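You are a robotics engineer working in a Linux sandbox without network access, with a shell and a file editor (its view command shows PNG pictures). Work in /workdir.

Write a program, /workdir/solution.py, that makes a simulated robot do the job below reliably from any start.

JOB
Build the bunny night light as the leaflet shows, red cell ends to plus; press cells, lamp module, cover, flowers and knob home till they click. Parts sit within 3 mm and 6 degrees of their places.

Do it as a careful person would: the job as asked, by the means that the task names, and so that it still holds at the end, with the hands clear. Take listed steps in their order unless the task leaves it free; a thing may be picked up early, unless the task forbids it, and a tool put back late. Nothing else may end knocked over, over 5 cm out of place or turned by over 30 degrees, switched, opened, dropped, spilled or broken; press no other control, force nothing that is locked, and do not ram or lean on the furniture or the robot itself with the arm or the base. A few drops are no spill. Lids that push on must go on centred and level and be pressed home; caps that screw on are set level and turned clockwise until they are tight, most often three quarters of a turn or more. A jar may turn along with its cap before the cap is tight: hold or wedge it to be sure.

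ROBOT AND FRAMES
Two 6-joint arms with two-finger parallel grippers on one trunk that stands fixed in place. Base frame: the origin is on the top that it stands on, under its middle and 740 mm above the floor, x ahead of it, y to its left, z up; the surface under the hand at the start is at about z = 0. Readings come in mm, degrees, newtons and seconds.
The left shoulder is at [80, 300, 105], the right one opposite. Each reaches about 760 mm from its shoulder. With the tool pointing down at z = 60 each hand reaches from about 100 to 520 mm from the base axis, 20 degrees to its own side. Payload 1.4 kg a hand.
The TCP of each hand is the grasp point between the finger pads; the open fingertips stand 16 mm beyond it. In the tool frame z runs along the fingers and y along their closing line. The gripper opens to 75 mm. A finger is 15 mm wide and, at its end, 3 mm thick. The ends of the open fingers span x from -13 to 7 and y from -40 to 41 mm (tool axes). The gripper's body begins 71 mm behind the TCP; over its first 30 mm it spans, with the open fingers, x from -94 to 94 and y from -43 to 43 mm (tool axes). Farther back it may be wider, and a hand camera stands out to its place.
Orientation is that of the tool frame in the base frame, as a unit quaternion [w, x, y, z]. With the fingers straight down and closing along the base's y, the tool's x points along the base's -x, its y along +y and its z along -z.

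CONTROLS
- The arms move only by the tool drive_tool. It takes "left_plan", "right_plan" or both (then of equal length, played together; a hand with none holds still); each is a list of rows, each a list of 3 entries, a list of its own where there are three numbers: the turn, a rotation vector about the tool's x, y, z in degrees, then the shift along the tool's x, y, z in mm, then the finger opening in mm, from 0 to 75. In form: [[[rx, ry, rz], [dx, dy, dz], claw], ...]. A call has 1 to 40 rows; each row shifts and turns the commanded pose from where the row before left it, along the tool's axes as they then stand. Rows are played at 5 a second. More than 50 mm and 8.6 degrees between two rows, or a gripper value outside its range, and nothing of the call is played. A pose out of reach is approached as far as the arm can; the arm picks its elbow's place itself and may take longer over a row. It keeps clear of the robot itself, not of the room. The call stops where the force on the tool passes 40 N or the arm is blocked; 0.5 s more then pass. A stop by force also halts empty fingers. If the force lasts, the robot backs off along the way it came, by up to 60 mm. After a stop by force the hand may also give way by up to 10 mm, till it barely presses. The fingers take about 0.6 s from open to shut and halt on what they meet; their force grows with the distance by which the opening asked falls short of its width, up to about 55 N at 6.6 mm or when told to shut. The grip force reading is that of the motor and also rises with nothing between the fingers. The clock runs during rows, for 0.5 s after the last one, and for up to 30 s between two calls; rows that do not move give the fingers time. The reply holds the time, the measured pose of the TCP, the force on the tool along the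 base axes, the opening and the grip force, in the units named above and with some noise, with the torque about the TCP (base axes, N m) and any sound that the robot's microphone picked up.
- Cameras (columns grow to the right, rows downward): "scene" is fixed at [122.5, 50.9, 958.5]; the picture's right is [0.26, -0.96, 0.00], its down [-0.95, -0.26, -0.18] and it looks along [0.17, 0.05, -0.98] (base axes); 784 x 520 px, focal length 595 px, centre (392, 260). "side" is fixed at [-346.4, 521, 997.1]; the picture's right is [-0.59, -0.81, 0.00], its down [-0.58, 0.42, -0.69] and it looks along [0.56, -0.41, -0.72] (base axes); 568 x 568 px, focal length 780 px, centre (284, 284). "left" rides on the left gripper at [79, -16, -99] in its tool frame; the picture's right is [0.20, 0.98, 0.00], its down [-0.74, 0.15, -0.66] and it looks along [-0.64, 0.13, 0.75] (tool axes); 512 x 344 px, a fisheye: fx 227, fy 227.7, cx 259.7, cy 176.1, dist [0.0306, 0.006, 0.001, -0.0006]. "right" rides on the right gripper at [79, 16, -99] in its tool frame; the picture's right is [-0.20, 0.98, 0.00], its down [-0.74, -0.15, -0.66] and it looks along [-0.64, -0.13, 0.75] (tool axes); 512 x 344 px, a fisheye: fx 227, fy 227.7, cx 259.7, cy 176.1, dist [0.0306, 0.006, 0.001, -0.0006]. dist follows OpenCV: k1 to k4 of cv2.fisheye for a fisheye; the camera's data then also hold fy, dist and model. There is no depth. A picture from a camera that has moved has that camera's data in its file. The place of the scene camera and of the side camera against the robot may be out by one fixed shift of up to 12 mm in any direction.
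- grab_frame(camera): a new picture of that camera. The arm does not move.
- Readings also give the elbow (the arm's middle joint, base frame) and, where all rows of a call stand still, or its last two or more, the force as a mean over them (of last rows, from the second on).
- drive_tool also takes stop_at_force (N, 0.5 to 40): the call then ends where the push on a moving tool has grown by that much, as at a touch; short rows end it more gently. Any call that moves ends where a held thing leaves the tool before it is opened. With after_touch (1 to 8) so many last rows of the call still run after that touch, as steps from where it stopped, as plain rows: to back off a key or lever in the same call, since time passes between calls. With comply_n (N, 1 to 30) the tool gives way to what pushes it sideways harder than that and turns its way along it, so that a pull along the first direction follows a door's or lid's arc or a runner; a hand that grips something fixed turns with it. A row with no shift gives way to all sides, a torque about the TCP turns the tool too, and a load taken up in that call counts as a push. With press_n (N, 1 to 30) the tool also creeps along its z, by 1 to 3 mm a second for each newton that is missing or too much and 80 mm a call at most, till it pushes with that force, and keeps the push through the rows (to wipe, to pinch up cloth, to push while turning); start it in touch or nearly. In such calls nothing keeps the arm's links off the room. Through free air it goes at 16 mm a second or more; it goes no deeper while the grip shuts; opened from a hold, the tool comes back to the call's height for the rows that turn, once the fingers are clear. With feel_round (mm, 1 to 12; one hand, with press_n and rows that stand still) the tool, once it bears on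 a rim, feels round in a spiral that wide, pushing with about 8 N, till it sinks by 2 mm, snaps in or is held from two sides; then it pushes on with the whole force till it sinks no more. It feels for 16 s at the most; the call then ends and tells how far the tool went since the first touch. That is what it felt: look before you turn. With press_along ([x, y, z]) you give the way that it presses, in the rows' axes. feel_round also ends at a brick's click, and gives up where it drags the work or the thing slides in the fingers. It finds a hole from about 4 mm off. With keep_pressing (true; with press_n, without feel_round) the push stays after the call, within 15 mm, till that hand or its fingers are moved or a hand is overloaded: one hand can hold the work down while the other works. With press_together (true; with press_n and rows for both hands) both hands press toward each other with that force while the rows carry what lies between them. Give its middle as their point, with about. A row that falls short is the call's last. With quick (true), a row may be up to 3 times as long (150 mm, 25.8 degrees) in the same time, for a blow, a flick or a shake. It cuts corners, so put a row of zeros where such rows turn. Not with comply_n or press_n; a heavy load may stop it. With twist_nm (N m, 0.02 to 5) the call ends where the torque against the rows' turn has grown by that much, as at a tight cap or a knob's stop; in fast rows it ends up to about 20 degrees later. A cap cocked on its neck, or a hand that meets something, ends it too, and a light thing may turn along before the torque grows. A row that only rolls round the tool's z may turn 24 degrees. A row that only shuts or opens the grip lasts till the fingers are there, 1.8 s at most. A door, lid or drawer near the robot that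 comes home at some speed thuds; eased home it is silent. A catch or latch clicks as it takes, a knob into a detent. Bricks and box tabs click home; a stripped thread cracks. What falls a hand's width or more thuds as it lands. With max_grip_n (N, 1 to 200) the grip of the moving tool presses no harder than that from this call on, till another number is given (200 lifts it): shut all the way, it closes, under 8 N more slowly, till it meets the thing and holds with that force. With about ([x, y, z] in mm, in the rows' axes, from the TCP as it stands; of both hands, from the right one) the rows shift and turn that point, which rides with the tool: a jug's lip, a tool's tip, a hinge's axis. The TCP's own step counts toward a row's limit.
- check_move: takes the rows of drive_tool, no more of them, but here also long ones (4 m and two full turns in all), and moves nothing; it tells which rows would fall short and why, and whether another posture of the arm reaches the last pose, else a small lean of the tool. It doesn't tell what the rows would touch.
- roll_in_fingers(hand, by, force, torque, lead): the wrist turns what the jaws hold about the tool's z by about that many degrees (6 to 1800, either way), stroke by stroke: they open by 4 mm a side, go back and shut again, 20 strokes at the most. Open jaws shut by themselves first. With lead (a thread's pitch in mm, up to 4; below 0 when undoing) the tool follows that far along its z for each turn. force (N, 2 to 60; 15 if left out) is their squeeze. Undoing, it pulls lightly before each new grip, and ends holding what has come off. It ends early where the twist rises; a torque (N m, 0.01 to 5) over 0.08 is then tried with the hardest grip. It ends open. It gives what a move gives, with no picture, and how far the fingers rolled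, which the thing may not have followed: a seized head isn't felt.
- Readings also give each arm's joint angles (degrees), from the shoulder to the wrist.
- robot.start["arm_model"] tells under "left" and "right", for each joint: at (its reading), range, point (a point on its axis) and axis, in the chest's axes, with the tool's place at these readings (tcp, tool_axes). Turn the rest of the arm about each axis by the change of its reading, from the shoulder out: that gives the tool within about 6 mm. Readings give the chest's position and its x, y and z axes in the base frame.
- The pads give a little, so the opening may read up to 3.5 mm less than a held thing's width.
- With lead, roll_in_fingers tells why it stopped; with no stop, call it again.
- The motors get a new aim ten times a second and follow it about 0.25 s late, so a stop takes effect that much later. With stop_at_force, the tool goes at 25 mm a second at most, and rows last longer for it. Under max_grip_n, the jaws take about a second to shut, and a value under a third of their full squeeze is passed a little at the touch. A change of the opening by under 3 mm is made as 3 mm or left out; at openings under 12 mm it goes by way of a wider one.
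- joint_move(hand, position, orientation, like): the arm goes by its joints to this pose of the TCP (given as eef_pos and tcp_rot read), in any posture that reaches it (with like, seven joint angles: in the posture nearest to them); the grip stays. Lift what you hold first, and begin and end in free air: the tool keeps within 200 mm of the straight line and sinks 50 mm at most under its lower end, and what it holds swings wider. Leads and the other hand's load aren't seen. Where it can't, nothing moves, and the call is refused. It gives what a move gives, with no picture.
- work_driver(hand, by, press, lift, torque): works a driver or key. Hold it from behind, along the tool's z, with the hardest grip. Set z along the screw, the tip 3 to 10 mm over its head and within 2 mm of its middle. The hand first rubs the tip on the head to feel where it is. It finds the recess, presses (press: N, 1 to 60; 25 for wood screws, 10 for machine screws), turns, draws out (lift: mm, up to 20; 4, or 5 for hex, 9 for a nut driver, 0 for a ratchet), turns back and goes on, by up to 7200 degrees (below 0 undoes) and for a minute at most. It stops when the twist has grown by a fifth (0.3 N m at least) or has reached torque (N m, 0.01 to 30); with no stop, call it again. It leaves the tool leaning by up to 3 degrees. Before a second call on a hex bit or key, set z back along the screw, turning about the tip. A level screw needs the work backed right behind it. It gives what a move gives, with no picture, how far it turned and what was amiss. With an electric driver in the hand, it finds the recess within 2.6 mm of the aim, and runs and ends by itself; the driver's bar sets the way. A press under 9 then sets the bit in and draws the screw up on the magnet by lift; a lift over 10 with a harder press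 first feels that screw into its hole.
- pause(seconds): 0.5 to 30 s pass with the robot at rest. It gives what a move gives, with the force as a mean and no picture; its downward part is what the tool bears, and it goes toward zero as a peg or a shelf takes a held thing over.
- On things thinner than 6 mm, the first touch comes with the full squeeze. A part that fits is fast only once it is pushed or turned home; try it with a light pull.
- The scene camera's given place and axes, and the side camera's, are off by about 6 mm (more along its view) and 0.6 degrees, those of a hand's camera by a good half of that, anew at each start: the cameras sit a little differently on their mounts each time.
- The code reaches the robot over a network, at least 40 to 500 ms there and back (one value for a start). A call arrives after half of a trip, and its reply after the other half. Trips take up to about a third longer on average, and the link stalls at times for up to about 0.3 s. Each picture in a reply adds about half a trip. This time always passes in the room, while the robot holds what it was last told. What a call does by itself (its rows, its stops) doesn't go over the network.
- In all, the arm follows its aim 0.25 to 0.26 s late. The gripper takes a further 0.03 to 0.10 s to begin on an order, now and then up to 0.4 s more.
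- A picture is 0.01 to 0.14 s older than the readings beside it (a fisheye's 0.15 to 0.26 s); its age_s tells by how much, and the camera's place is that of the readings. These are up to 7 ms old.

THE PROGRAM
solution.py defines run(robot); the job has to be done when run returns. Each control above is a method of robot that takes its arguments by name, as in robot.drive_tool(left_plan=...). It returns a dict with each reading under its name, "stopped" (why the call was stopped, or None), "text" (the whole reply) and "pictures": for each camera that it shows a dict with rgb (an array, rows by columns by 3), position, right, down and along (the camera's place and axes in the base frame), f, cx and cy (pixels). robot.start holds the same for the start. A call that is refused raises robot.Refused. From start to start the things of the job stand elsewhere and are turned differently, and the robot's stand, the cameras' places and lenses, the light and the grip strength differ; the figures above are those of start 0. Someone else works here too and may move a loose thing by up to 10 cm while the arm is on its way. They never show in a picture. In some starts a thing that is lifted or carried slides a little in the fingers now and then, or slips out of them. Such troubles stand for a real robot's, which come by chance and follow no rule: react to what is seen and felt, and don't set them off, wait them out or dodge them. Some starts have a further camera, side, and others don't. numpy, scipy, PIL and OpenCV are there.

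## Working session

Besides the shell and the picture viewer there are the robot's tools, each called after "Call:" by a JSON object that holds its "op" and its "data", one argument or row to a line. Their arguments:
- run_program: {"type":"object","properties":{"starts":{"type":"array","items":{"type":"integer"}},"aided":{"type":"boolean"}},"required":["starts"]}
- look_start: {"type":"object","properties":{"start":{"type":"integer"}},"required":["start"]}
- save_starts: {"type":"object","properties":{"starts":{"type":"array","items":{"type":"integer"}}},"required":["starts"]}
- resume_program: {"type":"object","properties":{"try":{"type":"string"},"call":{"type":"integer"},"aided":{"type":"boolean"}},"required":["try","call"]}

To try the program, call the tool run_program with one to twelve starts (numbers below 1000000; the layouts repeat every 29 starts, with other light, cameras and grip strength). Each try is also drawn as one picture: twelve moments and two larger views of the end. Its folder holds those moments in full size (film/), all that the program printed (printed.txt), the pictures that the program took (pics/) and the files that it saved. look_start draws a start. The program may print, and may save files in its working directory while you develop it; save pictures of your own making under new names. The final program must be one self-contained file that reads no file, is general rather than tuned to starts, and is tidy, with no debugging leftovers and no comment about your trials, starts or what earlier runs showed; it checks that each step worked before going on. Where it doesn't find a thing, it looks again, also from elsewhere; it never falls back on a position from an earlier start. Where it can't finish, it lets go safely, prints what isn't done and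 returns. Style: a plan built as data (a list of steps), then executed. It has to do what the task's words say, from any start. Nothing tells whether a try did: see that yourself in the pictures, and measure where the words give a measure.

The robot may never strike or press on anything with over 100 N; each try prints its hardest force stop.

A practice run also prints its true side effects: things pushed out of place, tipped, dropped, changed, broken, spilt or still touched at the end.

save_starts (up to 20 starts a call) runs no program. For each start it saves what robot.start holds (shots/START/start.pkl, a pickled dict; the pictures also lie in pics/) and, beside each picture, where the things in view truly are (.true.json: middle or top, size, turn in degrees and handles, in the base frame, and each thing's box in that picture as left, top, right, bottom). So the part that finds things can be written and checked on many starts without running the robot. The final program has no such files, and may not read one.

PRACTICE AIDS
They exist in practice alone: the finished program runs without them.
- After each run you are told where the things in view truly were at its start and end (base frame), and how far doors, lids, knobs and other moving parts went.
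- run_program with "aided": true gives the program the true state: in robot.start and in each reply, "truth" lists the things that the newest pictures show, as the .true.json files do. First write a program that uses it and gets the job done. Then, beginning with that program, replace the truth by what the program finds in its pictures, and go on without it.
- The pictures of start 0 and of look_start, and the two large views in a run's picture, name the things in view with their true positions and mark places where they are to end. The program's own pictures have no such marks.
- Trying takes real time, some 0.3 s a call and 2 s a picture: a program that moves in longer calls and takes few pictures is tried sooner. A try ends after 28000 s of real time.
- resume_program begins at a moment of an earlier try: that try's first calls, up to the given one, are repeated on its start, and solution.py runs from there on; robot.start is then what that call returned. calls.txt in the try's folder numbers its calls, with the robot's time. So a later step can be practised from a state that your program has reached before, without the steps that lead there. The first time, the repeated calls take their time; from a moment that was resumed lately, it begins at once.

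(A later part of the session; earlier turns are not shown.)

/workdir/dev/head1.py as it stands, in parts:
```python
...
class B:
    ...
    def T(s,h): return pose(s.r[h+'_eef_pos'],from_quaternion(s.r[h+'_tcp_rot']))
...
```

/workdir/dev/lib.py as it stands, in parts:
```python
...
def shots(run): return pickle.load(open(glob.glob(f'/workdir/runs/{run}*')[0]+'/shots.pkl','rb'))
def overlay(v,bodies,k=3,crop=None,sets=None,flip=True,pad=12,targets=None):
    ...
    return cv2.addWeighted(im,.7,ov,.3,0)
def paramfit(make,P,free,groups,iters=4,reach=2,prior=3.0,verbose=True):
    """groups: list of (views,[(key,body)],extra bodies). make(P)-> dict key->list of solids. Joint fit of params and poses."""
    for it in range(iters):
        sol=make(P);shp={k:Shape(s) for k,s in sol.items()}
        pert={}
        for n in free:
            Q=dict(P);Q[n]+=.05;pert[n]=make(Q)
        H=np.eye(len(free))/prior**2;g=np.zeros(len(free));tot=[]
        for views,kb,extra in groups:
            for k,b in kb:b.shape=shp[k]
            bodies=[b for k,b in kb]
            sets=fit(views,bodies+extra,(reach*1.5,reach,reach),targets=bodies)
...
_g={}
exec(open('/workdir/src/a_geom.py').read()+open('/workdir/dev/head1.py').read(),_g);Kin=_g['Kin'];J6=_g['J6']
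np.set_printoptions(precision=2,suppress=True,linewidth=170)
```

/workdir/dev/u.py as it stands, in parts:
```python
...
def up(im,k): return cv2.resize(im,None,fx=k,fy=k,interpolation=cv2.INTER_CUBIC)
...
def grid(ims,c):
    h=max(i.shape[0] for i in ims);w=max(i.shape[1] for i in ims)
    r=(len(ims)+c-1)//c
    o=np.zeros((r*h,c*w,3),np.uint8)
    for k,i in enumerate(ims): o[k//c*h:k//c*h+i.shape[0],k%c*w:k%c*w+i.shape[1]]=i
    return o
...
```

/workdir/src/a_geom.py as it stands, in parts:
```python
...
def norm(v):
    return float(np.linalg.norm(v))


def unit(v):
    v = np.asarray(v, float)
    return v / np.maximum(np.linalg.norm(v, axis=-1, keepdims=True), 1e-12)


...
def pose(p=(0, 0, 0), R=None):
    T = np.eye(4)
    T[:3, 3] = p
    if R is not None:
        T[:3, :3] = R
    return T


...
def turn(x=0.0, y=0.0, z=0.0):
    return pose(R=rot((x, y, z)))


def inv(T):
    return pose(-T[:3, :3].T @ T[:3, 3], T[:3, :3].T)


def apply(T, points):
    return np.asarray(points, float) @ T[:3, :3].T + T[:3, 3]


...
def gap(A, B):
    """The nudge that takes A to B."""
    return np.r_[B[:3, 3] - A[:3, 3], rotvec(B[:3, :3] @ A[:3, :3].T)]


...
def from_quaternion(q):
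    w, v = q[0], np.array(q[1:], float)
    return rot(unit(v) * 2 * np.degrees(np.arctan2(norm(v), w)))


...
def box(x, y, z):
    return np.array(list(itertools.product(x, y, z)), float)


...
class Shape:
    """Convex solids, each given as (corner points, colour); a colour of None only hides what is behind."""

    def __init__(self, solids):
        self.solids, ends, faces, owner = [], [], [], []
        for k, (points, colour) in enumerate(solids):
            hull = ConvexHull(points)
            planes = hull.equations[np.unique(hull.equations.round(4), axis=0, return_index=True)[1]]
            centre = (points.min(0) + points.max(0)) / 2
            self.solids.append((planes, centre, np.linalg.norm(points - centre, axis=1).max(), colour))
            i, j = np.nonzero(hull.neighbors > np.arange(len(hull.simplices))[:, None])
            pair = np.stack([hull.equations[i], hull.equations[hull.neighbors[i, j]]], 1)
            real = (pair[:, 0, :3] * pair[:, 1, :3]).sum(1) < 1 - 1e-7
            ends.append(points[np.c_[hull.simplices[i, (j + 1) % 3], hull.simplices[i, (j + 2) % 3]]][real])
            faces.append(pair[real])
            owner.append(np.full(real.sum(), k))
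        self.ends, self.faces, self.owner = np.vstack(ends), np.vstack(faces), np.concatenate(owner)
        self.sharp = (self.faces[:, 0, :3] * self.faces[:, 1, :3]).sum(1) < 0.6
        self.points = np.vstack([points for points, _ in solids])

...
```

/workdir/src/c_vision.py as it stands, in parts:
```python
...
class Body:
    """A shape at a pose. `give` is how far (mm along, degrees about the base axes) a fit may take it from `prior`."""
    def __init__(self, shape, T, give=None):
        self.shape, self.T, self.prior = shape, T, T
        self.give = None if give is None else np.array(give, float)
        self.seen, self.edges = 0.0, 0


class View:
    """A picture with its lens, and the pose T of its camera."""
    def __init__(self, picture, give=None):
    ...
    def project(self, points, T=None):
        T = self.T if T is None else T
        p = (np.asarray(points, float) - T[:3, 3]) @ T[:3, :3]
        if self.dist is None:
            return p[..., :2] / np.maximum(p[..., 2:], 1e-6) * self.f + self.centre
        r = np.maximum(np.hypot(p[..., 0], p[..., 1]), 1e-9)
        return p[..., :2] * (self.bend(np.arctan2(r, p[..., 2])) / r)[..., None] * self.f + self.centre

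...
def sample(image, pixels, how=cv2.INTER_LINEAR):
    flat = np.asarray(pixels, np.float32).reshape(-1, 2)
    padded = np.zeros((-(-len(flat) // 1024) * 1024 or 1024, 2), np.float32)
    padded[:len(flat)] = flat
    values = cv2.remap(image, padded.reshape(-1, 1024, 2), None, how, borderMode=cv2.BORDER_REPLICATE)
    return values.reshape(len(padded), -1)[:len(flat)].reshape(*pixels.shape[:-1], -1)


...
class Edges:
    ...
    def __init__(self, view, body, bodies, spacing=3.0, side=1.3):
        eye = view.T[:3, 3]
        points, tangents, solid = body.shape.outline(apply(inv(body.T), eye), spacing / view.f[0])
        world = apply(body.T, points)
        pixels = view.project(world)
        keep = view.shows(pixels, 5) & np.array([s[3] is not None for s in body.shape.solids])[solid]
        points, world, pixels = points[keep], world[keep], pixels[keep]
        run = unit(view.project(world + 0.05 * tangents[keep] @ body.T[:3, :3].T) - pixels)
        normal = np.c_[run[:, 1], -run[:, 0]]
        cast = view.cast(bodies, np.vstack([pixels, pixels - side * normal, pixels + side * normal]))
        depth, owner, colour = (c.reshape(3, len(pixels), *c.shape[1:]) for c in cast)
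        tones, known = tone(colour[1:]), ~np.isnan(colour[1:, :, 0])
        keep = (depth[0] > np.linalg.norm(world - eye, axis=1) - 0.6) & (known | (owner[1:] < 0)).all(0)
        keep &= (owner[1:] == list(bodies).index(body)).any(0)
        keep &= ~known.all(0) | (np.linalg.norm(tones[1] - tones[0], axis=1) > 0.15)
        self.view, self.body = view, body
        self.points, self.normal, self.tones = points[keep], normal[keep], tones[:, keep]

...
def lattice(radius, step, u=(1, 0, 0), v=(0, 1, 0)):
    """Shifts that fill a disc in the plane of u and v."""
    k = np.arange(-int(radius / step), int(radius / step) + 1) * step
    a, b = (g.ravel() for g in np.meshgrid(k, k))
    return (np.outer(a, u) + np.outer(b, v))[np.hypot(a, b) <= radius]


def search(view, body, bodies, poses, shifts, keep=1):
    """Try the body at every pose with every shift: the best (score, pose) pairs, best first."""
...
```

View /workdir/dev/v.png

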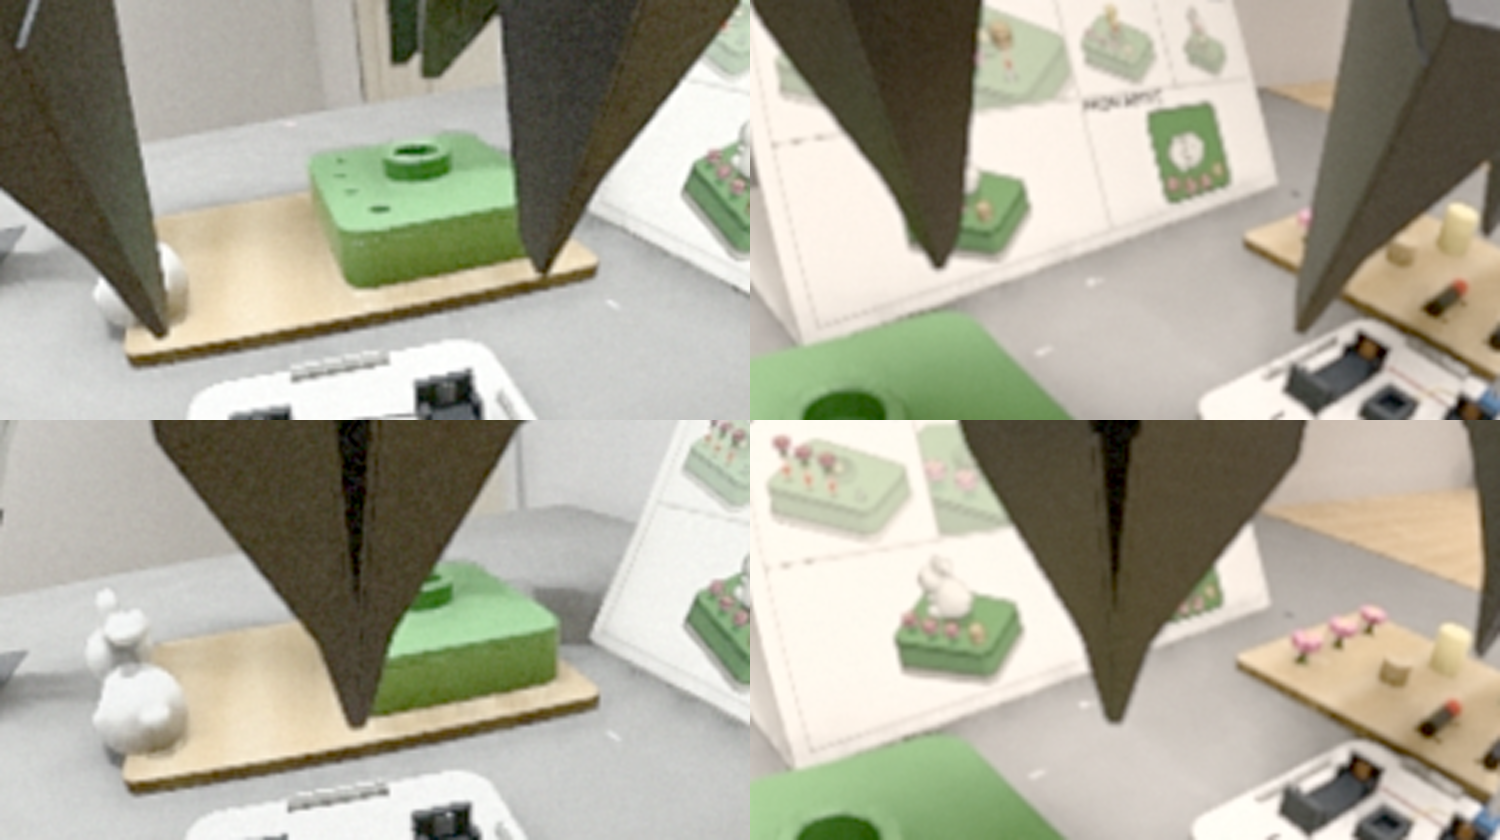

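```bash
cd /workdir && python - <<'E'
s=open('src/a_geom.py').read()
s=s.replace("""    def __init__(self, solids):
        self.solids,""","""    def __init__(self, solids, plain=False):
        self.plain = plain  # only its silhouette can be relied on
        self.solids,""")
open('src/a_geom.py','w').write(s)
s=open('src/c_vision.py').read()
s=s.replace("""        keep &= (owner[1:] == list(bodies).index(body)).any(0)
""","""        own = owner[1:] == list(bodies).index(body)
        keep &= own[0] != own[1] if body.shape.plain else own.any(0)
""")
open('src/c_vision.py','w').write(s)
s=open('dev/lib.py').read()
s=s.replace("def paramfit(make,P,free,groups,iters=4,reach=2,prior=3.0,verbose=True):","def paramfit(make,P,free,groups,iters=4,reach=2,prior=3.0,verbose=True,plain=False):").replace("shp={k:Shape(s) for","shp={k:Shape(s,plain) for")
open('dev/lib.py','w').write(s)
E
cd dev && cat > fing.py <<'E'
from lib import *
F=(34,34,34)
def finger(P,o):
    L=[(16,P['l0'],P['h0'],P['i0'],P['t0']),(P['zk'],P['l1'],P['h1'],P['i1'],P['t1']),(-45,P['l2'],P['h2'],P['i2'],P['t2'])]
    s=[]
    for sg in(-1,1):
        for a,b in zip(L,L[1:]):
            s.append((np.vstack([box((l,h),(sg*(o/2+i),sg*(o/2+t)),(z,)) for z,l,h,i,t in(a,b)]),F))
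    return s
P=dict(l0=-5,h0=3,t0=1.3,zk=-3,l1=-17,h1=7,t1=6,l2=-42,h2=16,t2=22,i0=0,i1=0,i2=1)
def toolview(pic,rd,h):
    v=View(pic,[2,2,2,.3,.3,.3]);Tt=pose(rd[h+'_eef_pos'],from_quaternion(rd[h+'_tcp_rot']))
    v.T=v.prior=DOWN@inv(Tt)@v.T;return v
DOWN=turn(y=180)
def tip(v,guess):
    g=v.rgb.mean(2);x,y=np.round(guess).astype(int)
    w=g[y-14:y+14,x-14:x+14];lo=np.percentile(w,8);hi=np.percentile(w,60)
    return w,lo,hi
if __name__=='__main__':
    S=shots('006')
    # tip pixels by threshold
    for h in('right','left'):
        obs=[]
        for o in(75,60,45,30,15):
            s=S[f'own{h[0]}{o}'];v=toolview(s['pic'],s['read'],h);op=s['read'][h+'_opening']
            g=up(v.rgb.mean(2),8)
            for sg in(-1,1):
                p=v.project(apply(DOWN,[3,sg*op/2,16]));q=v.project(apply(DOWN,[7,sg*(op/2+3),0]));d=unit(p-q)
                yy,xx=np.mgrid[:g.shape[0],:g.shape[1]];px=np.stack([(xx+.5)/8-.5,(yy+.5)/8-.5],-1)
                m=(g<75)&(np.linalg.norm(px-p,axis=-1)<16)
                n,lab=cv2.connectedComponents(m.astype('u1'));big=np.bincount(lab[m]).argmax();m=lab==big
                pts=px[m];sc=pts@d;t=pts[sc>sc.max()-.7].mean(0);obs.append((sg*op/2+sg*.6,t))
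                print(h,op,sg,p,t,t-p)
        from scipy.optimize import least_squares
        r=least_squares(lambda x:np.concatenate([v.project(apply(DOWN,[x[0],y+x[1],x[2]]))-t for y,t in obs]),[3,0,16],loss='soft_l1',f_scale=.5);print(r.x,r.fun)
E
python fing.py
```

```text
right 75.0 -1 [202.86 157.92] [213.2 146.2] [ 10.34 -11.72]
right 75.0 1 [319.51 138.12] [321.84 137.07] [ 2.33 -1.04]
right 60.1 -1 [213.52 155.97] [223.31 143.76] [  9.79 -12.21]
right 60.1 1 [307.71 139.75] [314.24 133.39] [ 6.53 -6.35]
right 45.1 -1 [225.03 154.35] [239.45 148.14] [14.42 -6.21]
right 45.1 1 [296.2  142.13] [301.89 135.18] [ 5.7  -6.95]
right 29.9 -1 [236.53 152.09] [250.86 145.65] [14.33 -6.44]
right 29.9 1 [283.9  143.93] [289.2  137.21] [ 5.3  -6.72]
right 15.0 -1 [247.94 149.97] [262.67 145.08] [14.73 -4.89]
right 15.0 1 [271.78 145.86] [276.58 138.93] [ 4.8  -6.94]
[-2.45  4.44 30.95] [ 1.63  4.55  1.11 -4.86  1.45  5.09 -1.97  0.44 -4.45 -1.21 -0.48  0.34 -5.27 -0.66  1.16  0.09 -6.52 -1.98  2.94  0.16]
left 75.0 -1 [201.5  138.48] [199.47 133.  ] [-2.04 -5.48]
left 75.0 1 [318.59 158.75] [302.92 159.09] [-15.67   0.34]
left 60.1 -1 [214.04 140.23] [210.87 135.01] [-3.17 -5.23]
left 60.1 1 [308.4 156.5] [301.92 156.86] [-6.47  0.36]
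left 45.1 -1 [226.04 142.19] [222.64 136.8 ] [-3.39 -5.39]
left 45.1 1 [297.21 154.52] [295.19 149.62] [-2.02 -4.9 ]
left 29.9 -1 [238.61 143.94] [234.37 138.48] [-4.24 -5.46]
left 29.9 1 [285.99 152.13] [284.13 147.92] [-1.86 -4.21]
left 15.0 -1 [250.62 146.04] [246.35 140.56] [-4.27 -5.48]
left 15.0 1 [274.45 150.17] [272.94 145.76] [-1.51 -4.41]
[ 3.53 -2.2  20.02] [-0.28  0.45 13.02 -5.35  0.    0.23  3.52 -5.16  0.08  0.3  -0.64 -0.    0.41  0.59 -0.91 -0.41  0.23  0.48 -1.06 -0.31]
```

```bash
cd /workdir/dev && cat > t.py <<'E'
from fing import *
from scipy.optimize import least_squares
def tipof(v,op,sg):
    p=v.project(apply(DOWN,[3,sg*op/2,16]));x0,y0=np.round(p-[12,20]).astype(int)
    g=up(v.rgb.max(2)[y0:y0+36,x0:x0+24],8)
    thr=(np.percentile(g,10)+np.percentile(g[:60],50))/2
    m=g<thr;n,lab=cv2.connectedComponents(m.astype('u1'));big=np.bincount(lab[m]).argmax();yy,xx=np.nonzero(lab==big)
    k=yy<yy.min()+6
    return np.array([(xx[k].mean()+.5)/8-.5+x0,(yy.min())/8-.5+y0]),p,np.percentile(g[:60],20)
S=shots('006')
for h in('right','left'):
    obs=[]
    for o in(75,60,45,30,15):
        s=S[f'own{h[0]}{o}'];v=toolview(s['pic'],s['read'],h);op=s['read'][h+'_opening']
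        for sg in(-1,1):
            t,p,b=tipof(v,op,sg);obs.append((sg*(op/2+.6),t));print(t-p,end='')
    r=least_squares(lambda x:np.concatenate([v.project(apply(DOWN,[x[0],y+x[1],x[2]]))-t for y,t in obs]),[3,0,16],loss='soft_l1',f_scale=.3);print('\n',r.x,r.fun)
for h in('right','left'):
  X=[]
  for s in range(29):
    d=pickle.load(open(f'../shots/{s}/start.pkl','rb'));v=toolview(d['pictures'][h],d,h)
    obs=[(sg*38.1,tipof(v,75,sg)[0]) for sg in(-1,1)]
    r=least_squares(lambda x:np.concatenate([v.project(apply(DOWN,[x[0],y+x[1],x[2]]))-t for y,t in obs]),[3,0,16])
    if np.abs(r.fun).max()<.8:X.append(r.x)
  print(h,len(X),np.median(X,0),np.std(X,0),v.T[:3,3])
E
python t.py
```

```text
[  9.94 -14.42][ 8.86 -7.62][-1.74 -6.35][ 8.12 -7.37][-1.66 -6.73][ 7.16 -7.5 ][ 2.67 -6.22][ 6.63 -7.05][-0.6  -6.22][ 5.91 -7.11]
 [10.13  3.82 11.66] [-10.21   8.89   0.07   0.1    2.12   0.54   0.12   0.1    2.27   0.28  -0.13  -0.18  -1.31  -0.26  -0.28  -0.35   2.82  -0.37  -0.17  -0.12]
[-4.24 -6.98][ 0.01 -4.87][-4.84 -6.61][-0.78 -5.  ][-4.87 -6.57][-0.74 -5.77][-5.32 -6.44][-0.36 -5.13][-5.21 -6.41][-0.33 -5.3 ]
 [ 7.47 -2.78 15.05] [-0.49  0.43  0.13 -0.68 -0.22  0.16  0.2  -0.45  0.21  0.1   0.02  0.11  0.7   0.27 -0.96 -0.36  0.93  0.21 -1.31 -0.4 ]
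right 24 [10.14  0.13  9.78] [3.76 2.11 4.98] [-79.96  15.68 100.27]
left 22 [ 8.48 -2.13 11.81] [3.52 1.69 3.33] [-79.28 -17.56 100.13]
```

```bash
cd /workdir/dev && cat > fing2.py <<'E'
from fing import *
P=dict(l0=-3,h0=7,t0=1.5,zk=-3,l1=-14,h1=10,t1=6.5,l2=-42,h2=18,t2=22,i0=0,i1=0,i2=1)
V=[]
for s in range(0,29):
    d=pickle.load(open(f'../shots/{s}/start.pkl','rb'))
    for h in('left','right'):V.append((toolview(d['pictures'][h],d,h),75))
S=shots('006')
for h in('left','right'):
    for o in(60,45,30,15,0):
        s=S[f'own{h[0]}{o}'];V.append((toolview(s['pic'],s['read'],h),round(s['read'][h+'_opening'],1)))
os_=sorted({o for v,o in V});print(os_)
make=lambda P:{o:finger(P,o) for o in os_}
G=[([v],[(o,Body(Shape(finger(P,o),True),DOWN))],[]) for v,o in V]
def init():
  for g in G:
    v=g[0][0];b=g[1][0][1];b.shape=Shape(finger(P,g[1][0][0]),True);v.T=v.prior
    sc,T=search(v,b,[b],[b.T],lattice(8,.6,v.T[:3,0],v.T[:3,1]))[0];v.T=b.T@inv(T)@v.T
    fit([v],[b],(4,3,2))
init()
paramfit(make,P,['l2','l1','t1','t2'],G,iters=4,reach=4,verbose=False,plain=True);init();paramfit(make,P,['l2','l1','t1','t2','zk','t0','l0'],G,iters=4,reach=2,verbose=False,plain=True);init()
paramfit(make,P,[k for k in P if k not in('i0','h0')],G,iters=4,reach=1.5,plain=True)
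D=np.array([gap(v.prior,v.T) for v,o in V]);print(D[0:58:2].mean(0),D[0:58:2].std(0));print(D[1:58:2].mean(0),D[1:58:2].std(0));print(D[[0,58,59,60,61,62,1,63,64,65,66,67]])
sv(grid([overlay(g[0][0],[g[1][0][1]],5,crop=(180,120,350,210)) for g in (G[2],G[5],G[60],G[65],G[62],G[67])],2))
pickle.dump(P,open('fing.pkl','wb'))
E
python fing2.py
```

```text
[0.0, 15.0, 29.9, 45.1, 60.1, 75]
l2=-44.96(0.07), l1=-14.18(0.10), t1=6.31(0.07), t2=21.02(0.04)
l2=-45.58(0.09), l1=-13.10(0.13), t1=5.43(0.09), t2=20.68(0.05), zk=-0.96(0.10), t0=2.34(0.15), l0=1.30(0.18)
0 n 15574 mad 0.365 seen 0.474 step 2.56
1 n 15626 mad 0.356 seen 0.489 step 2.71
2 n 15658 mad 0.375 seen 0.499 step 1.76
3 n 15701 mad 0.337 seen 0.508 step 1.5
l0=-0.39(0.28), t0=-0.16(0.05), zk=-0.78(0.17), l1=-15.48(0.22), h1=5.05(0.21), t1=6.55(0.16), l2=-52.85(0.28), h2=11.72(0.17), t2=22.31(0.12), i1=0.04(0.06), i2=2.21(0.08)
[-3.11  1.02 -0.85 -0.05  0.09  0.16] [2.87 1.44 1.74 0.11 0.11 0.1 ]
[-2.14  0.28 -2.56  0.11  0.12 -0.08] [2.34 1.9  1.91 0.15 0.12 0.09]
[[-5.64  1.44  1.18 -0.03  0.15  0.28]
 [-5.82  1.76  0.03 -0.04  0.2   0.27]
 [-4.89  1.71 -0.48  0.01  0.18  0.26]
 [-3.44  2.24 -2.27  0.02  0.17  0.2 ]
 [-3.16  1.96 -2.66  0.19  0.1   0.11]
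 [-4.81  1.69 -1.89 -0.03  0.17  0.11]
 [-1.96 -2.5  -3.83 -0.17  0.08 -0.05]
 [-1.52 -2.6  -4.17 -0.1   0.14 -0.1 ]
 [-1.44 -2.4  -4.22  0.03  0.12 -0.21]
 [-1.67 -2.34 -4.16  0.01  0.14 -0.32]
 [-1.84 -2.23 -3.37 -0.21  0.15  0.11]
 [-4.31 -1.6  -2.94 -0.12  0.16 -0.09]]
```

View /workdir/dev/v.png

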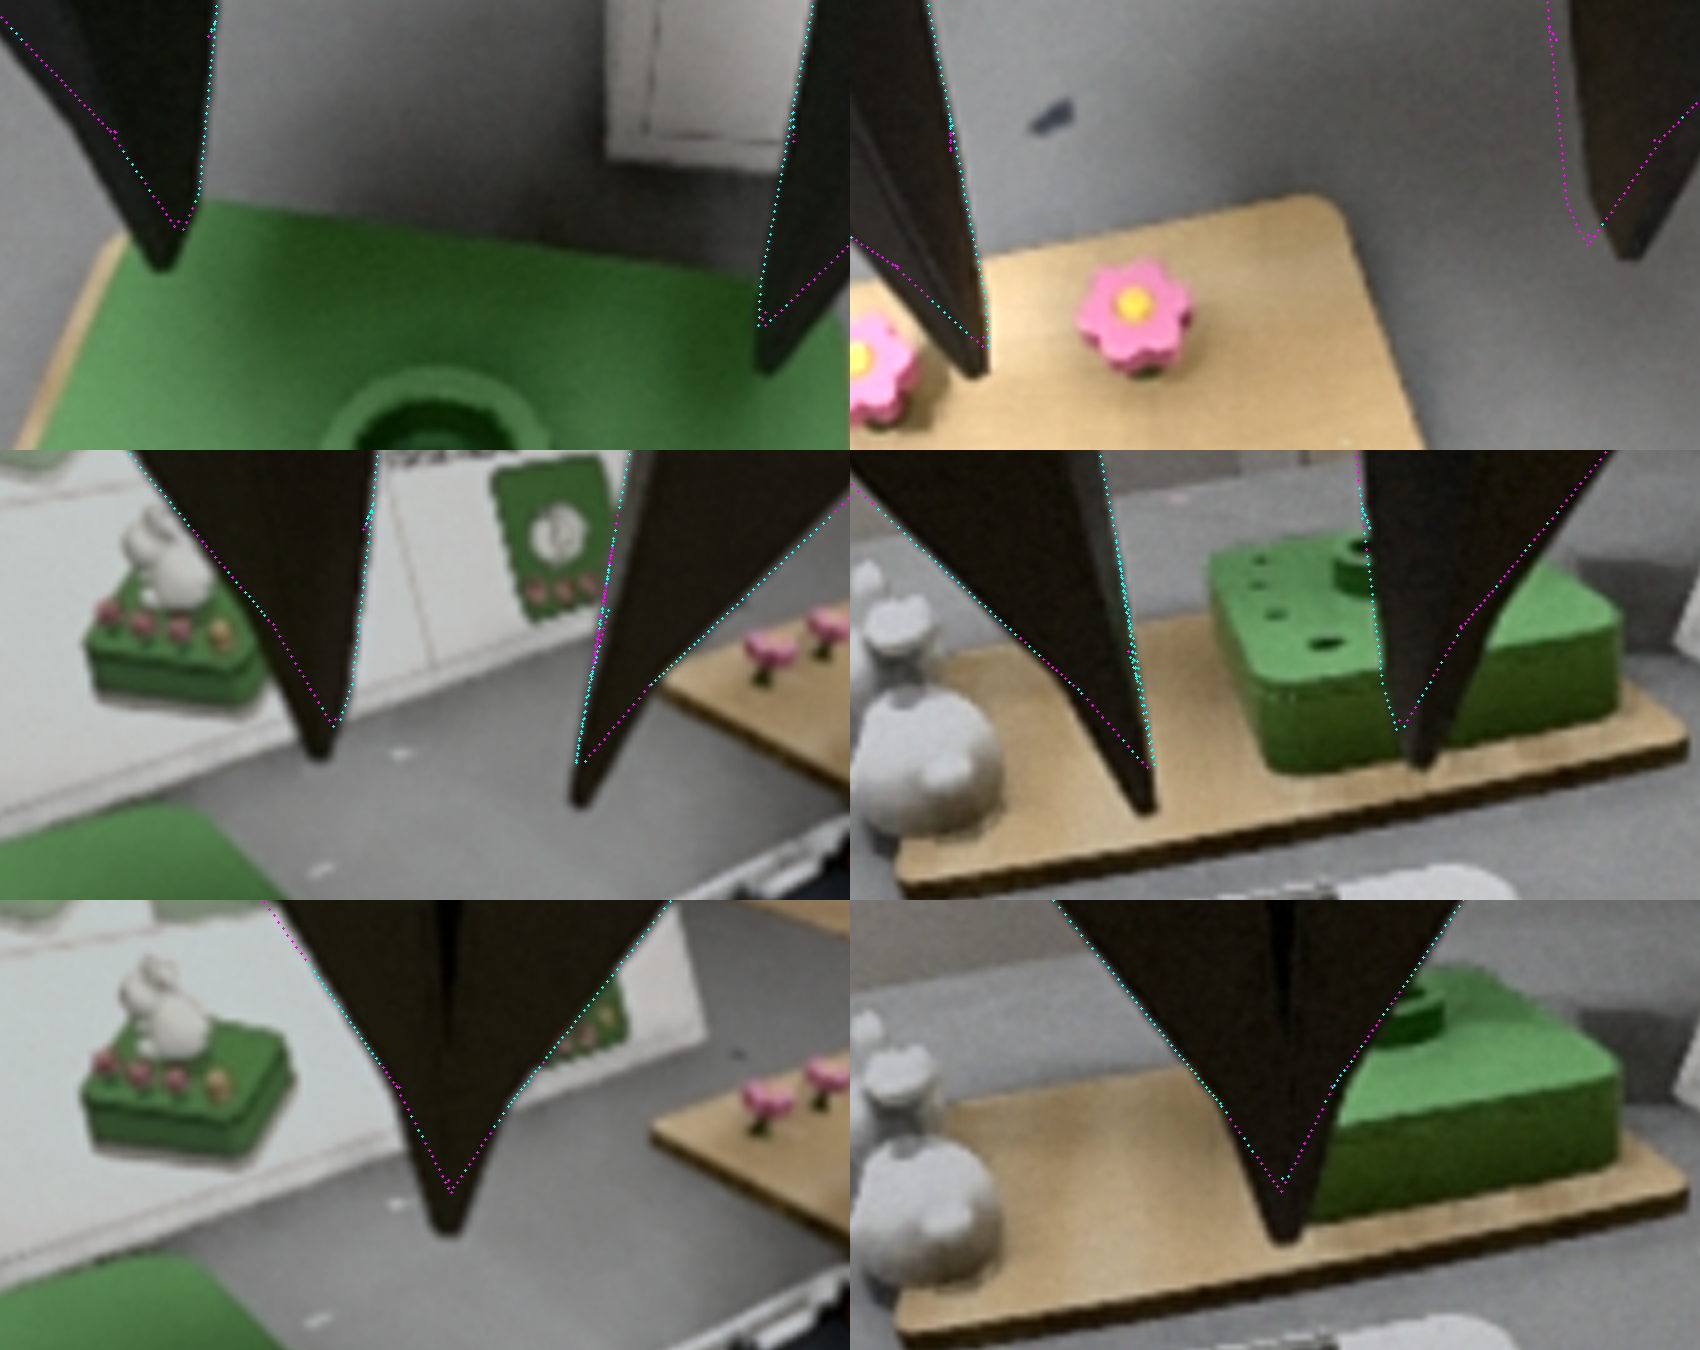

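```bash
cd /workdir/dev && cat > fing3.py <<'E'
from fing import *
from scipy.optimize import least_squares
S=shots('006');D=[]
def sd(pts,poly):
    a=poly;b=np.roll(poly,-1,0);d=b-a
    t=np.clip(((pts[:,None]-a)*d).sum(-1)/(d*d).sum(-1).clip(1e-9),0,1);dist=np.linalg.norm(a+t[...,None]*d-pts[:,None],axis=-1).min(1)
    cr=d[:,0]*(pts[:,None,1]-a[:,1])-d[:,1]*(pts[:,None,0]-a[:,0]);ins=(cr>0).all(1)|(cr<0).all(1)
    return np.where(ins,-dist,dist)
def polys(P,o,v,T):
    out=[]
    for pts,_ in finger(P,o):
        p=v.project(apply(DOWN,pts),T);out.append(p[ConvexHull(p).vertices])
    return out
P=dict(l0=-3,h0=7,t0=1.5,zk=-3,l1=-14,h1=10,t1=6,l2=-42,h2=18,t2=22,i0=0,i1=0,i2=1)
M0={'right':[3.1,-3.8,-4.3],'left':[.5,2.8,-1]}
for h in('right','left'):
    for o in(75,60,45,30,15,0):
        s=S[f'own{h[0]}{o}'];v=toolview(s['pic'],s['read'],h);op=s['read'][h+'_opening']
        g=up(v.rgb.max(2),4);m=(g<95).astype('u1');c=np.vstack([x[:,0] for x in cv2.findContours(m,cv2.RETR_LIST,cv2.CHAIN_APPROX_NONE)[0]]);c=(c+.5)/4-.5
        d=np.min([sd(c,p) for p in polys(P,op,v,pose(M0[h])@v.T)],0)
        bright=sample(cv2.dilate(v.rgb.max(2),np.ones((5,5))),c)[:,0]>140
        k=(np.abs(d)<7)&(c[:,1]<215)&bright;c=c[k];c=c[(np.random.rand(len(c))<np.where(c[:,1]<170,.5,.12))];D.append((h,op,v,c))
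names=[k for k in P if k not in('h0','i0')]
def res(x):
    Q=dict(P,**dict(zip(names,x)));M={'right':x[-6:-3],'left':x[-3:]}
    return np.concatenate([np.min([sd(c,p) for p in polys(Q,op,v,pose(M[h])@v.T)],0) for h,op,v,c in D]+[(x-x0)/8])
x0=np.r_[[P[k] for k in names],M0['right'],M0['left']]
r=least_squares(res,x0,loss='cauchy',f_scale=1.,max_nfev=30,diff_step=1e-3);r=least_squares(res,r.x,loss='cauchy',f_scale=.4,max_nfev=30,diff_step=1e-3)
Q=dict(P,**dict(zip(names,r.x.round(2).tolist())));print(Q,r.x[-6:],np.median(np.abs(r.fun)));M={'right':r.x[-6:-3],'left':r.x[-3:]}
ims=[]
for h,op,v,c in D[0::2]:
    im=up(np.clip(v.rgb,0,255).astype('u1'),3)
    for p in polys(Q,op,v,pose(M[h])@v.T):cv2.polylines(im,[np.round((p+.5)*3-.5).astype(int)],True,(0,255,255))
    ims.append(im[360:780,420:1140][::-1,::-1])
sv(grid(ims,2));pickle.dump(Q,open('fing.pkl','wb'))
E
time python fing3.py
```

```text
{'l0': -4.75, 'h0': 7, 't0': 0.66, 'zk': -8.42, 'l1': -27.79, 'h1': 6.52, 't1': 5.4, 'l2': -19.0, 'h2': 18.82, 't2': 21.38, 'i0': 0, 'i1': 0.33, 'i2': 2.56} [ 5.73 -2.97 -1.64  1.08  2.02  1.44] 1.0317057844579618
real	0m9.006s
user	0m13.459s
sys	0m0.156s
```

View /workdir/dev/v.png

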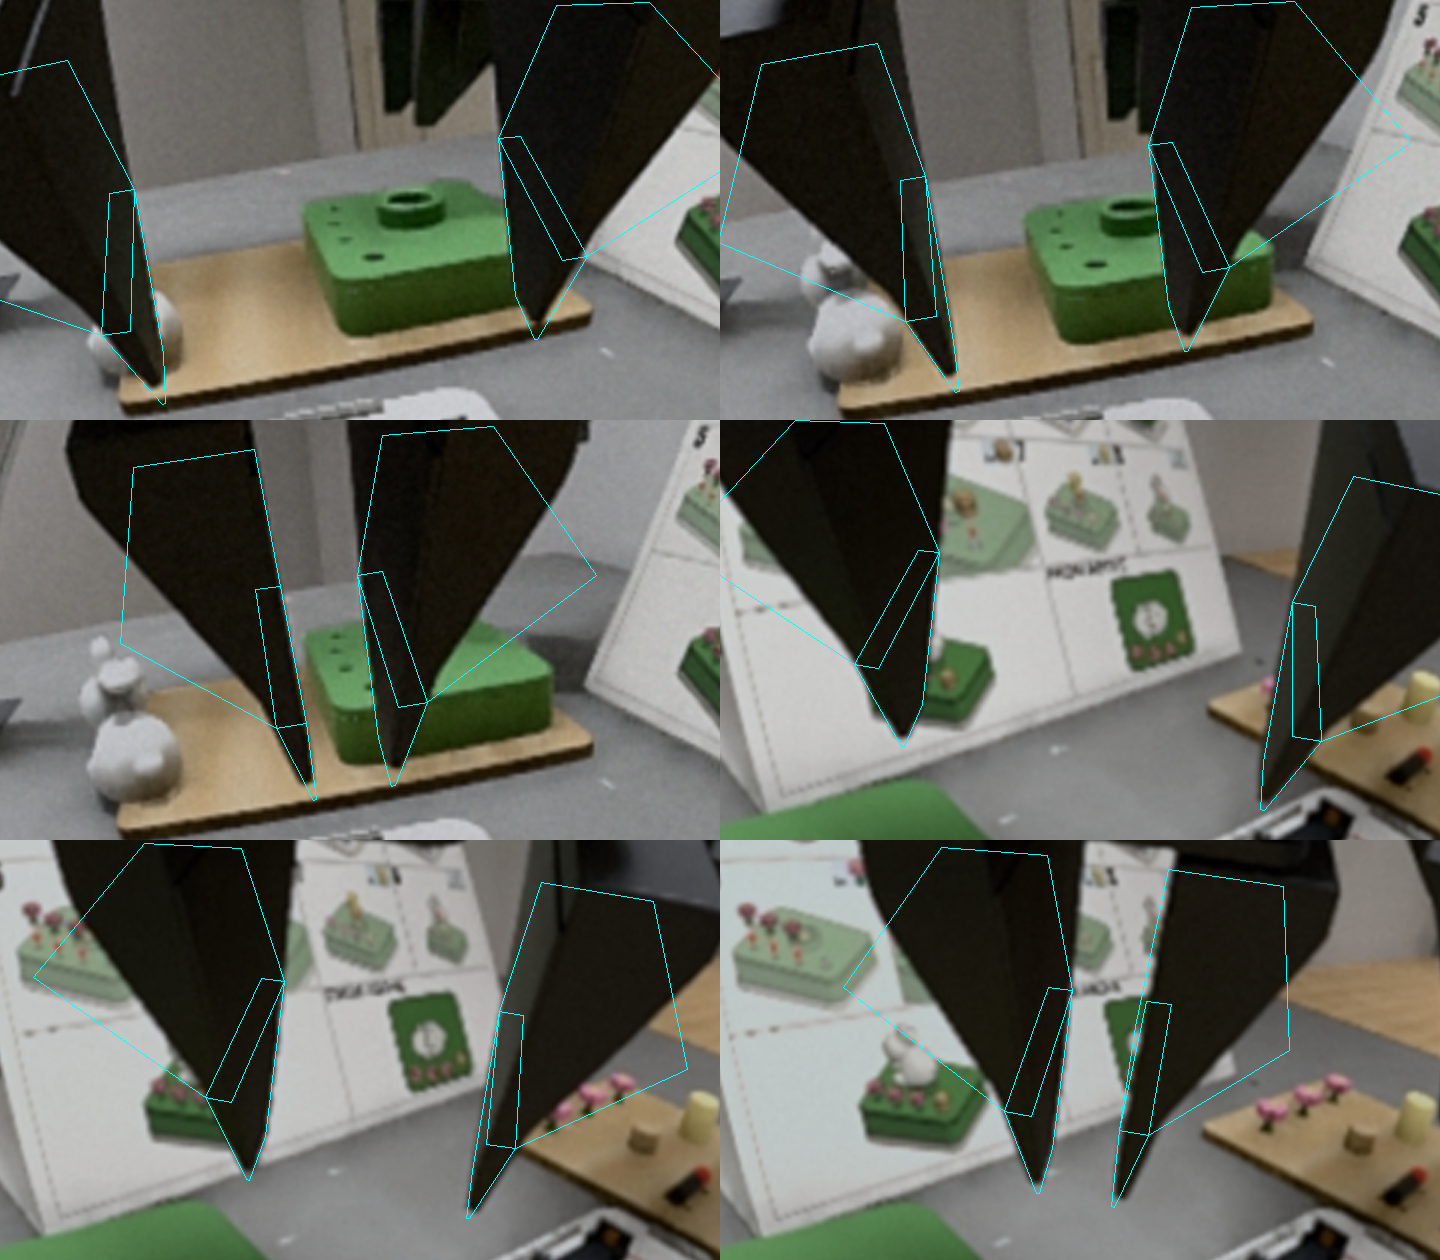

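```bash
cd /workdir/dev && sed -i 's/^P=dict(l0=-3.*/P=dict(l0=-4,h0=7,t0=1.2,zk=-8,l1=-24,h1=5,t1=5.5,l2=-52,h2=-3,t2=22,i0=0,i1=0.3,i2=2)/' fing3.py && python fing3.py
```

```text
{'l0': -6.21, 'h0': 7, 't0': 0.79, 'zk': -9.6, 'l1': -28.79, 'h1': 2.92, 't1': 7.06, 'l2': -51.76, 'h2': 4.21, 't2': 20.61, 'i0': 0, 'i1': 0.23, 'i2': 8.58} [ 6.4  -2.97 -2.79  2.6   2.19  1.06] 0.517565168422291
```

View /workdir/dev/v.png

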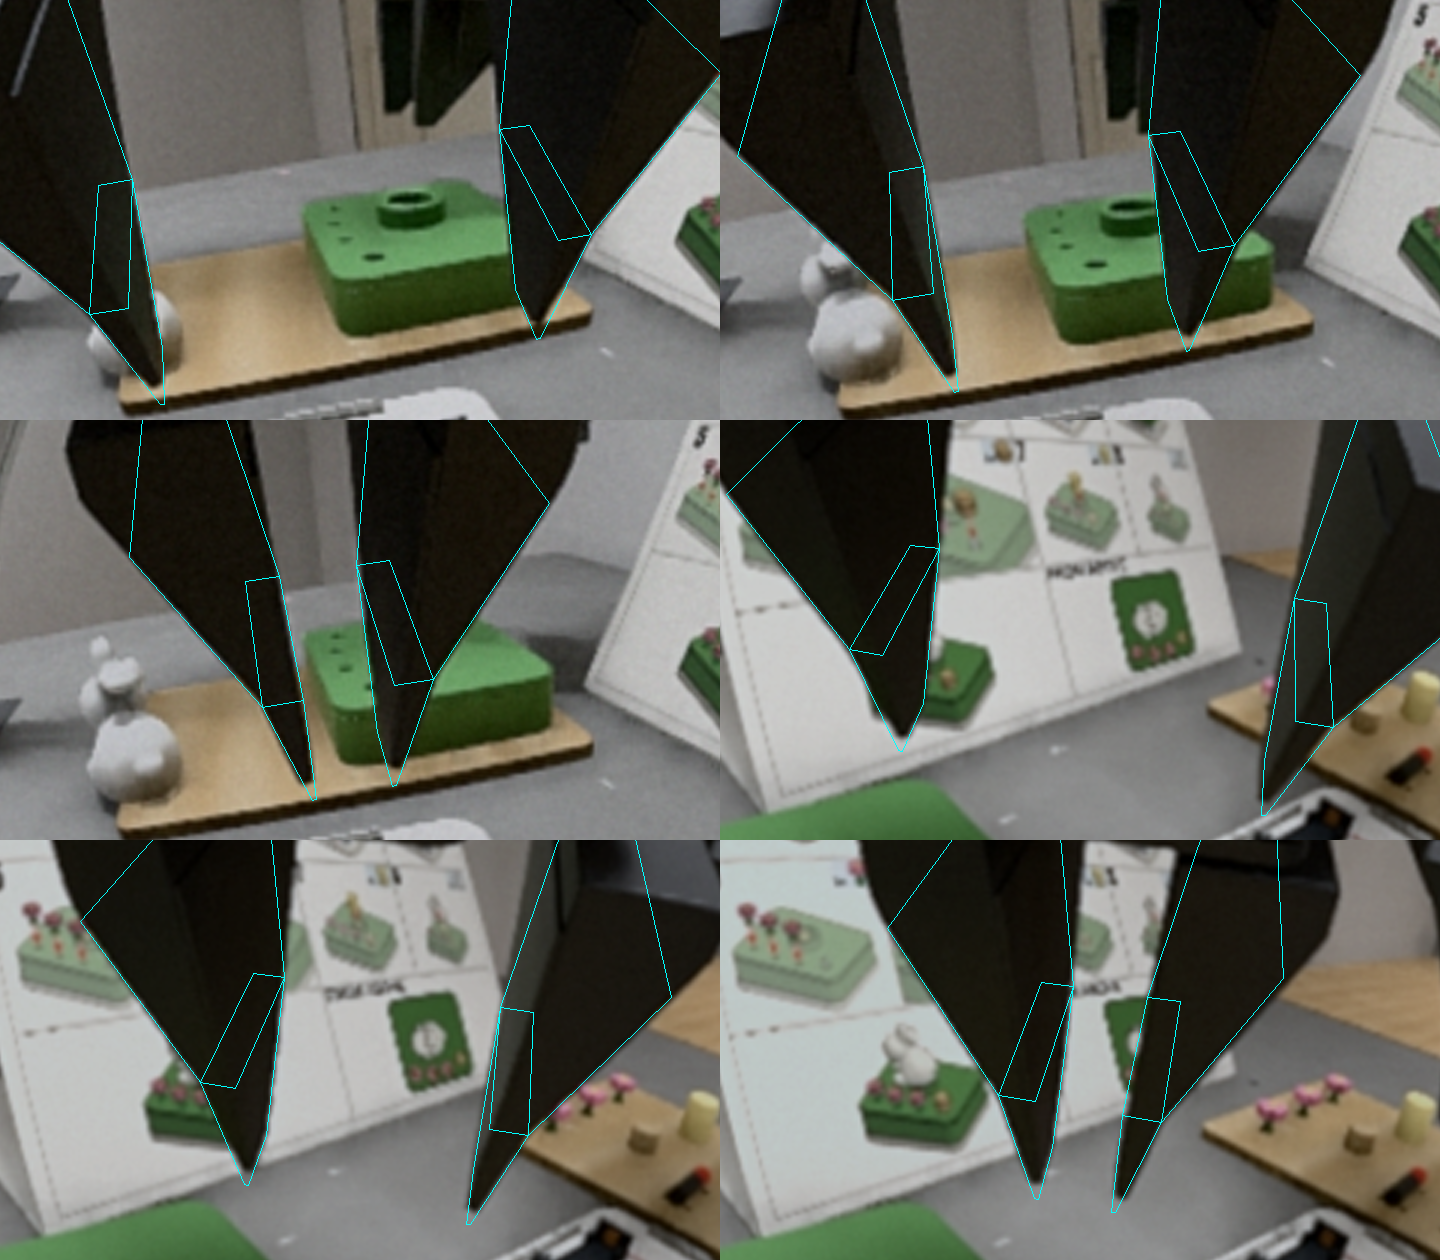

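```bash
cd /workdir/dev && python - <<'E'
s=open('fing3.py').read()
s=s.replace("P=dict(l0=-4,h0=7,t0=1.2,zk=-8,l1=-24,h1=5,t1=5.5,l2=-52,h2=-3,t2=22,i0=0,i1=0.3,i2=2)","P=dict(l0=-4,h0=7,t0=1.6,zk=-8,l1=-24,h1=5,t1=6.5,l2=-52,h2=4,t2=21,i0=0,i1=0.3,i2=2)\nexec(open('t.py').read().split('S=shots')[0])")
s=s.replace("D.append((h,op,v,c))","D.append((h,op,v,c));TP+=[(h,v,sg*op/2,sg,tipof(v,op,sg)[0]) for sg in(-1,1) if op>5]").replace("D=[]","D=[];TP=[]")
s=s.replace("+[(x-x0)/8])","+[(x-x0)/8]+[v.project(apply(DOWN,[7,y+sg*Q['t0']/2,16]),pose(M[h])@v.T)-t for h,v,y,sg,t in TP]*12)")
open('fing3.py','w').write(s)
s=open('fing2.py').read()
s=s.replace("P=dict(l0=-3,h0=7,t0=1.5,zk=-3,l1=-14,h1=10,t1=6.5,l2=-42,h2=18,t2=22,i0=0,i1=0,i2=1)","P=pickle.load(open('fing.pkl','rb'))")
s=s.replace("paramfit(make,P,['l2','l1','t1','t2'],G,iters=4,reach=4,verbose=False,plain=True);init();paramfit(make,P,['l2','l1','t1','t2','zk','t0','l0'],G,iters=4,reach=2,verbose=False,plain=True);init()\n","")
s=s.replace("not in('i0','h0')","not in('i0','h0','t0')").replace("pickle.dump(P,open('fing.pkl','wb'))","print({k:round(v,1) for k,v in P.items()})")
open('fing2.py','w').write(s)
E
python fing3.py && python fing2.py
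```

```text
{'l0': -6.23, 'h0': 3, 't0': 2.56, 'zk': -15.85, 'l1': -34.61, 'h1': 3.99, 't1': 8.02, 'l2': -40.99, 'h2': 19.16, 't2': 22.14, 'i0': 0, 'i1': 0.41, 'i2': 0.37} [ 6.47 -2.94 -3.3   2.45  2.13  1.39] 0.8065625341530165
[0.0, 15.0, 29.9, 45.1, 60.1, 75]
0 n 15936 mad 0.445 seen 0.457 step 1.04
1 n 15894 mad 0.379 seen 0.466 step 0.63
2 n 15907 mad 0.342 seen 0.465 step 0.36
3 n 15880 mad 0.337 seen 0.466 step 0.32
l0=-8.48(0.16), zk=-14.37(0.16), l1=-35.20(0.22), h1=2.69(0.16), t1=8.56(0.10), l2=-41.82(0.17), h2=18.68(0.13), t2=22.22(0.08), i1=1.04(0.06), i2=0.06(0.05)
[ 1.25  0.98  0.15 -0.   -0.07  0.09] [2.33 1.64 1.9  0.14 0.13 0.1 ]
[ 0.67  0.01 -0.81  0.01 -0.01 -0.01] [2.44 2.09 1.96 0.18 0.15 0.1 ]
[[ 1.74  1.49  2.94  0.01 -0.18  0.11]
 [ 1.48  1.67  2.9  -0.09 -0.17  0.2 ]
 [ 1.89  1.83  1.82 -0.11 -0.16  0.2 ]
 [ 2.44  2.71  1.05 -0.3  -0.13  0.05]
 [ 2.19  1.99  1.1  -0.05 -0.14  0.13]
 [-1.56  1.19  2.97  0.02 -0.06  0.05]
 [ 1.64 -3.17  2.16 -0.38 -0.18  0.06]
 [ 5.44 -2.53 -0.89  0.05 -0.2  -0.18]
 [ 0.07 -2.75 -1.5   0.12  0.08 -0.24]
 [ 4.39 -2.11  1.96 -0.04 -0.27 -0.13]
 [ 3.7  -2.17  2.21 -0.18 -0.21  0.21]
 [ 1.93 -1.65 -1.4  -0.12  0.01 -0.02]]
{'l0': -8.5, 'h0': 3, 't0': 2.6, 'zk': -14.4, 'l1': -35.2, 'h1': 2.7, 't1': 8.6, 'l2': -41.8, 'h2': 18.7, 't2': 22.2, 'i0': 0, 'i1': 1.0, 'i2': 0.1}
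```

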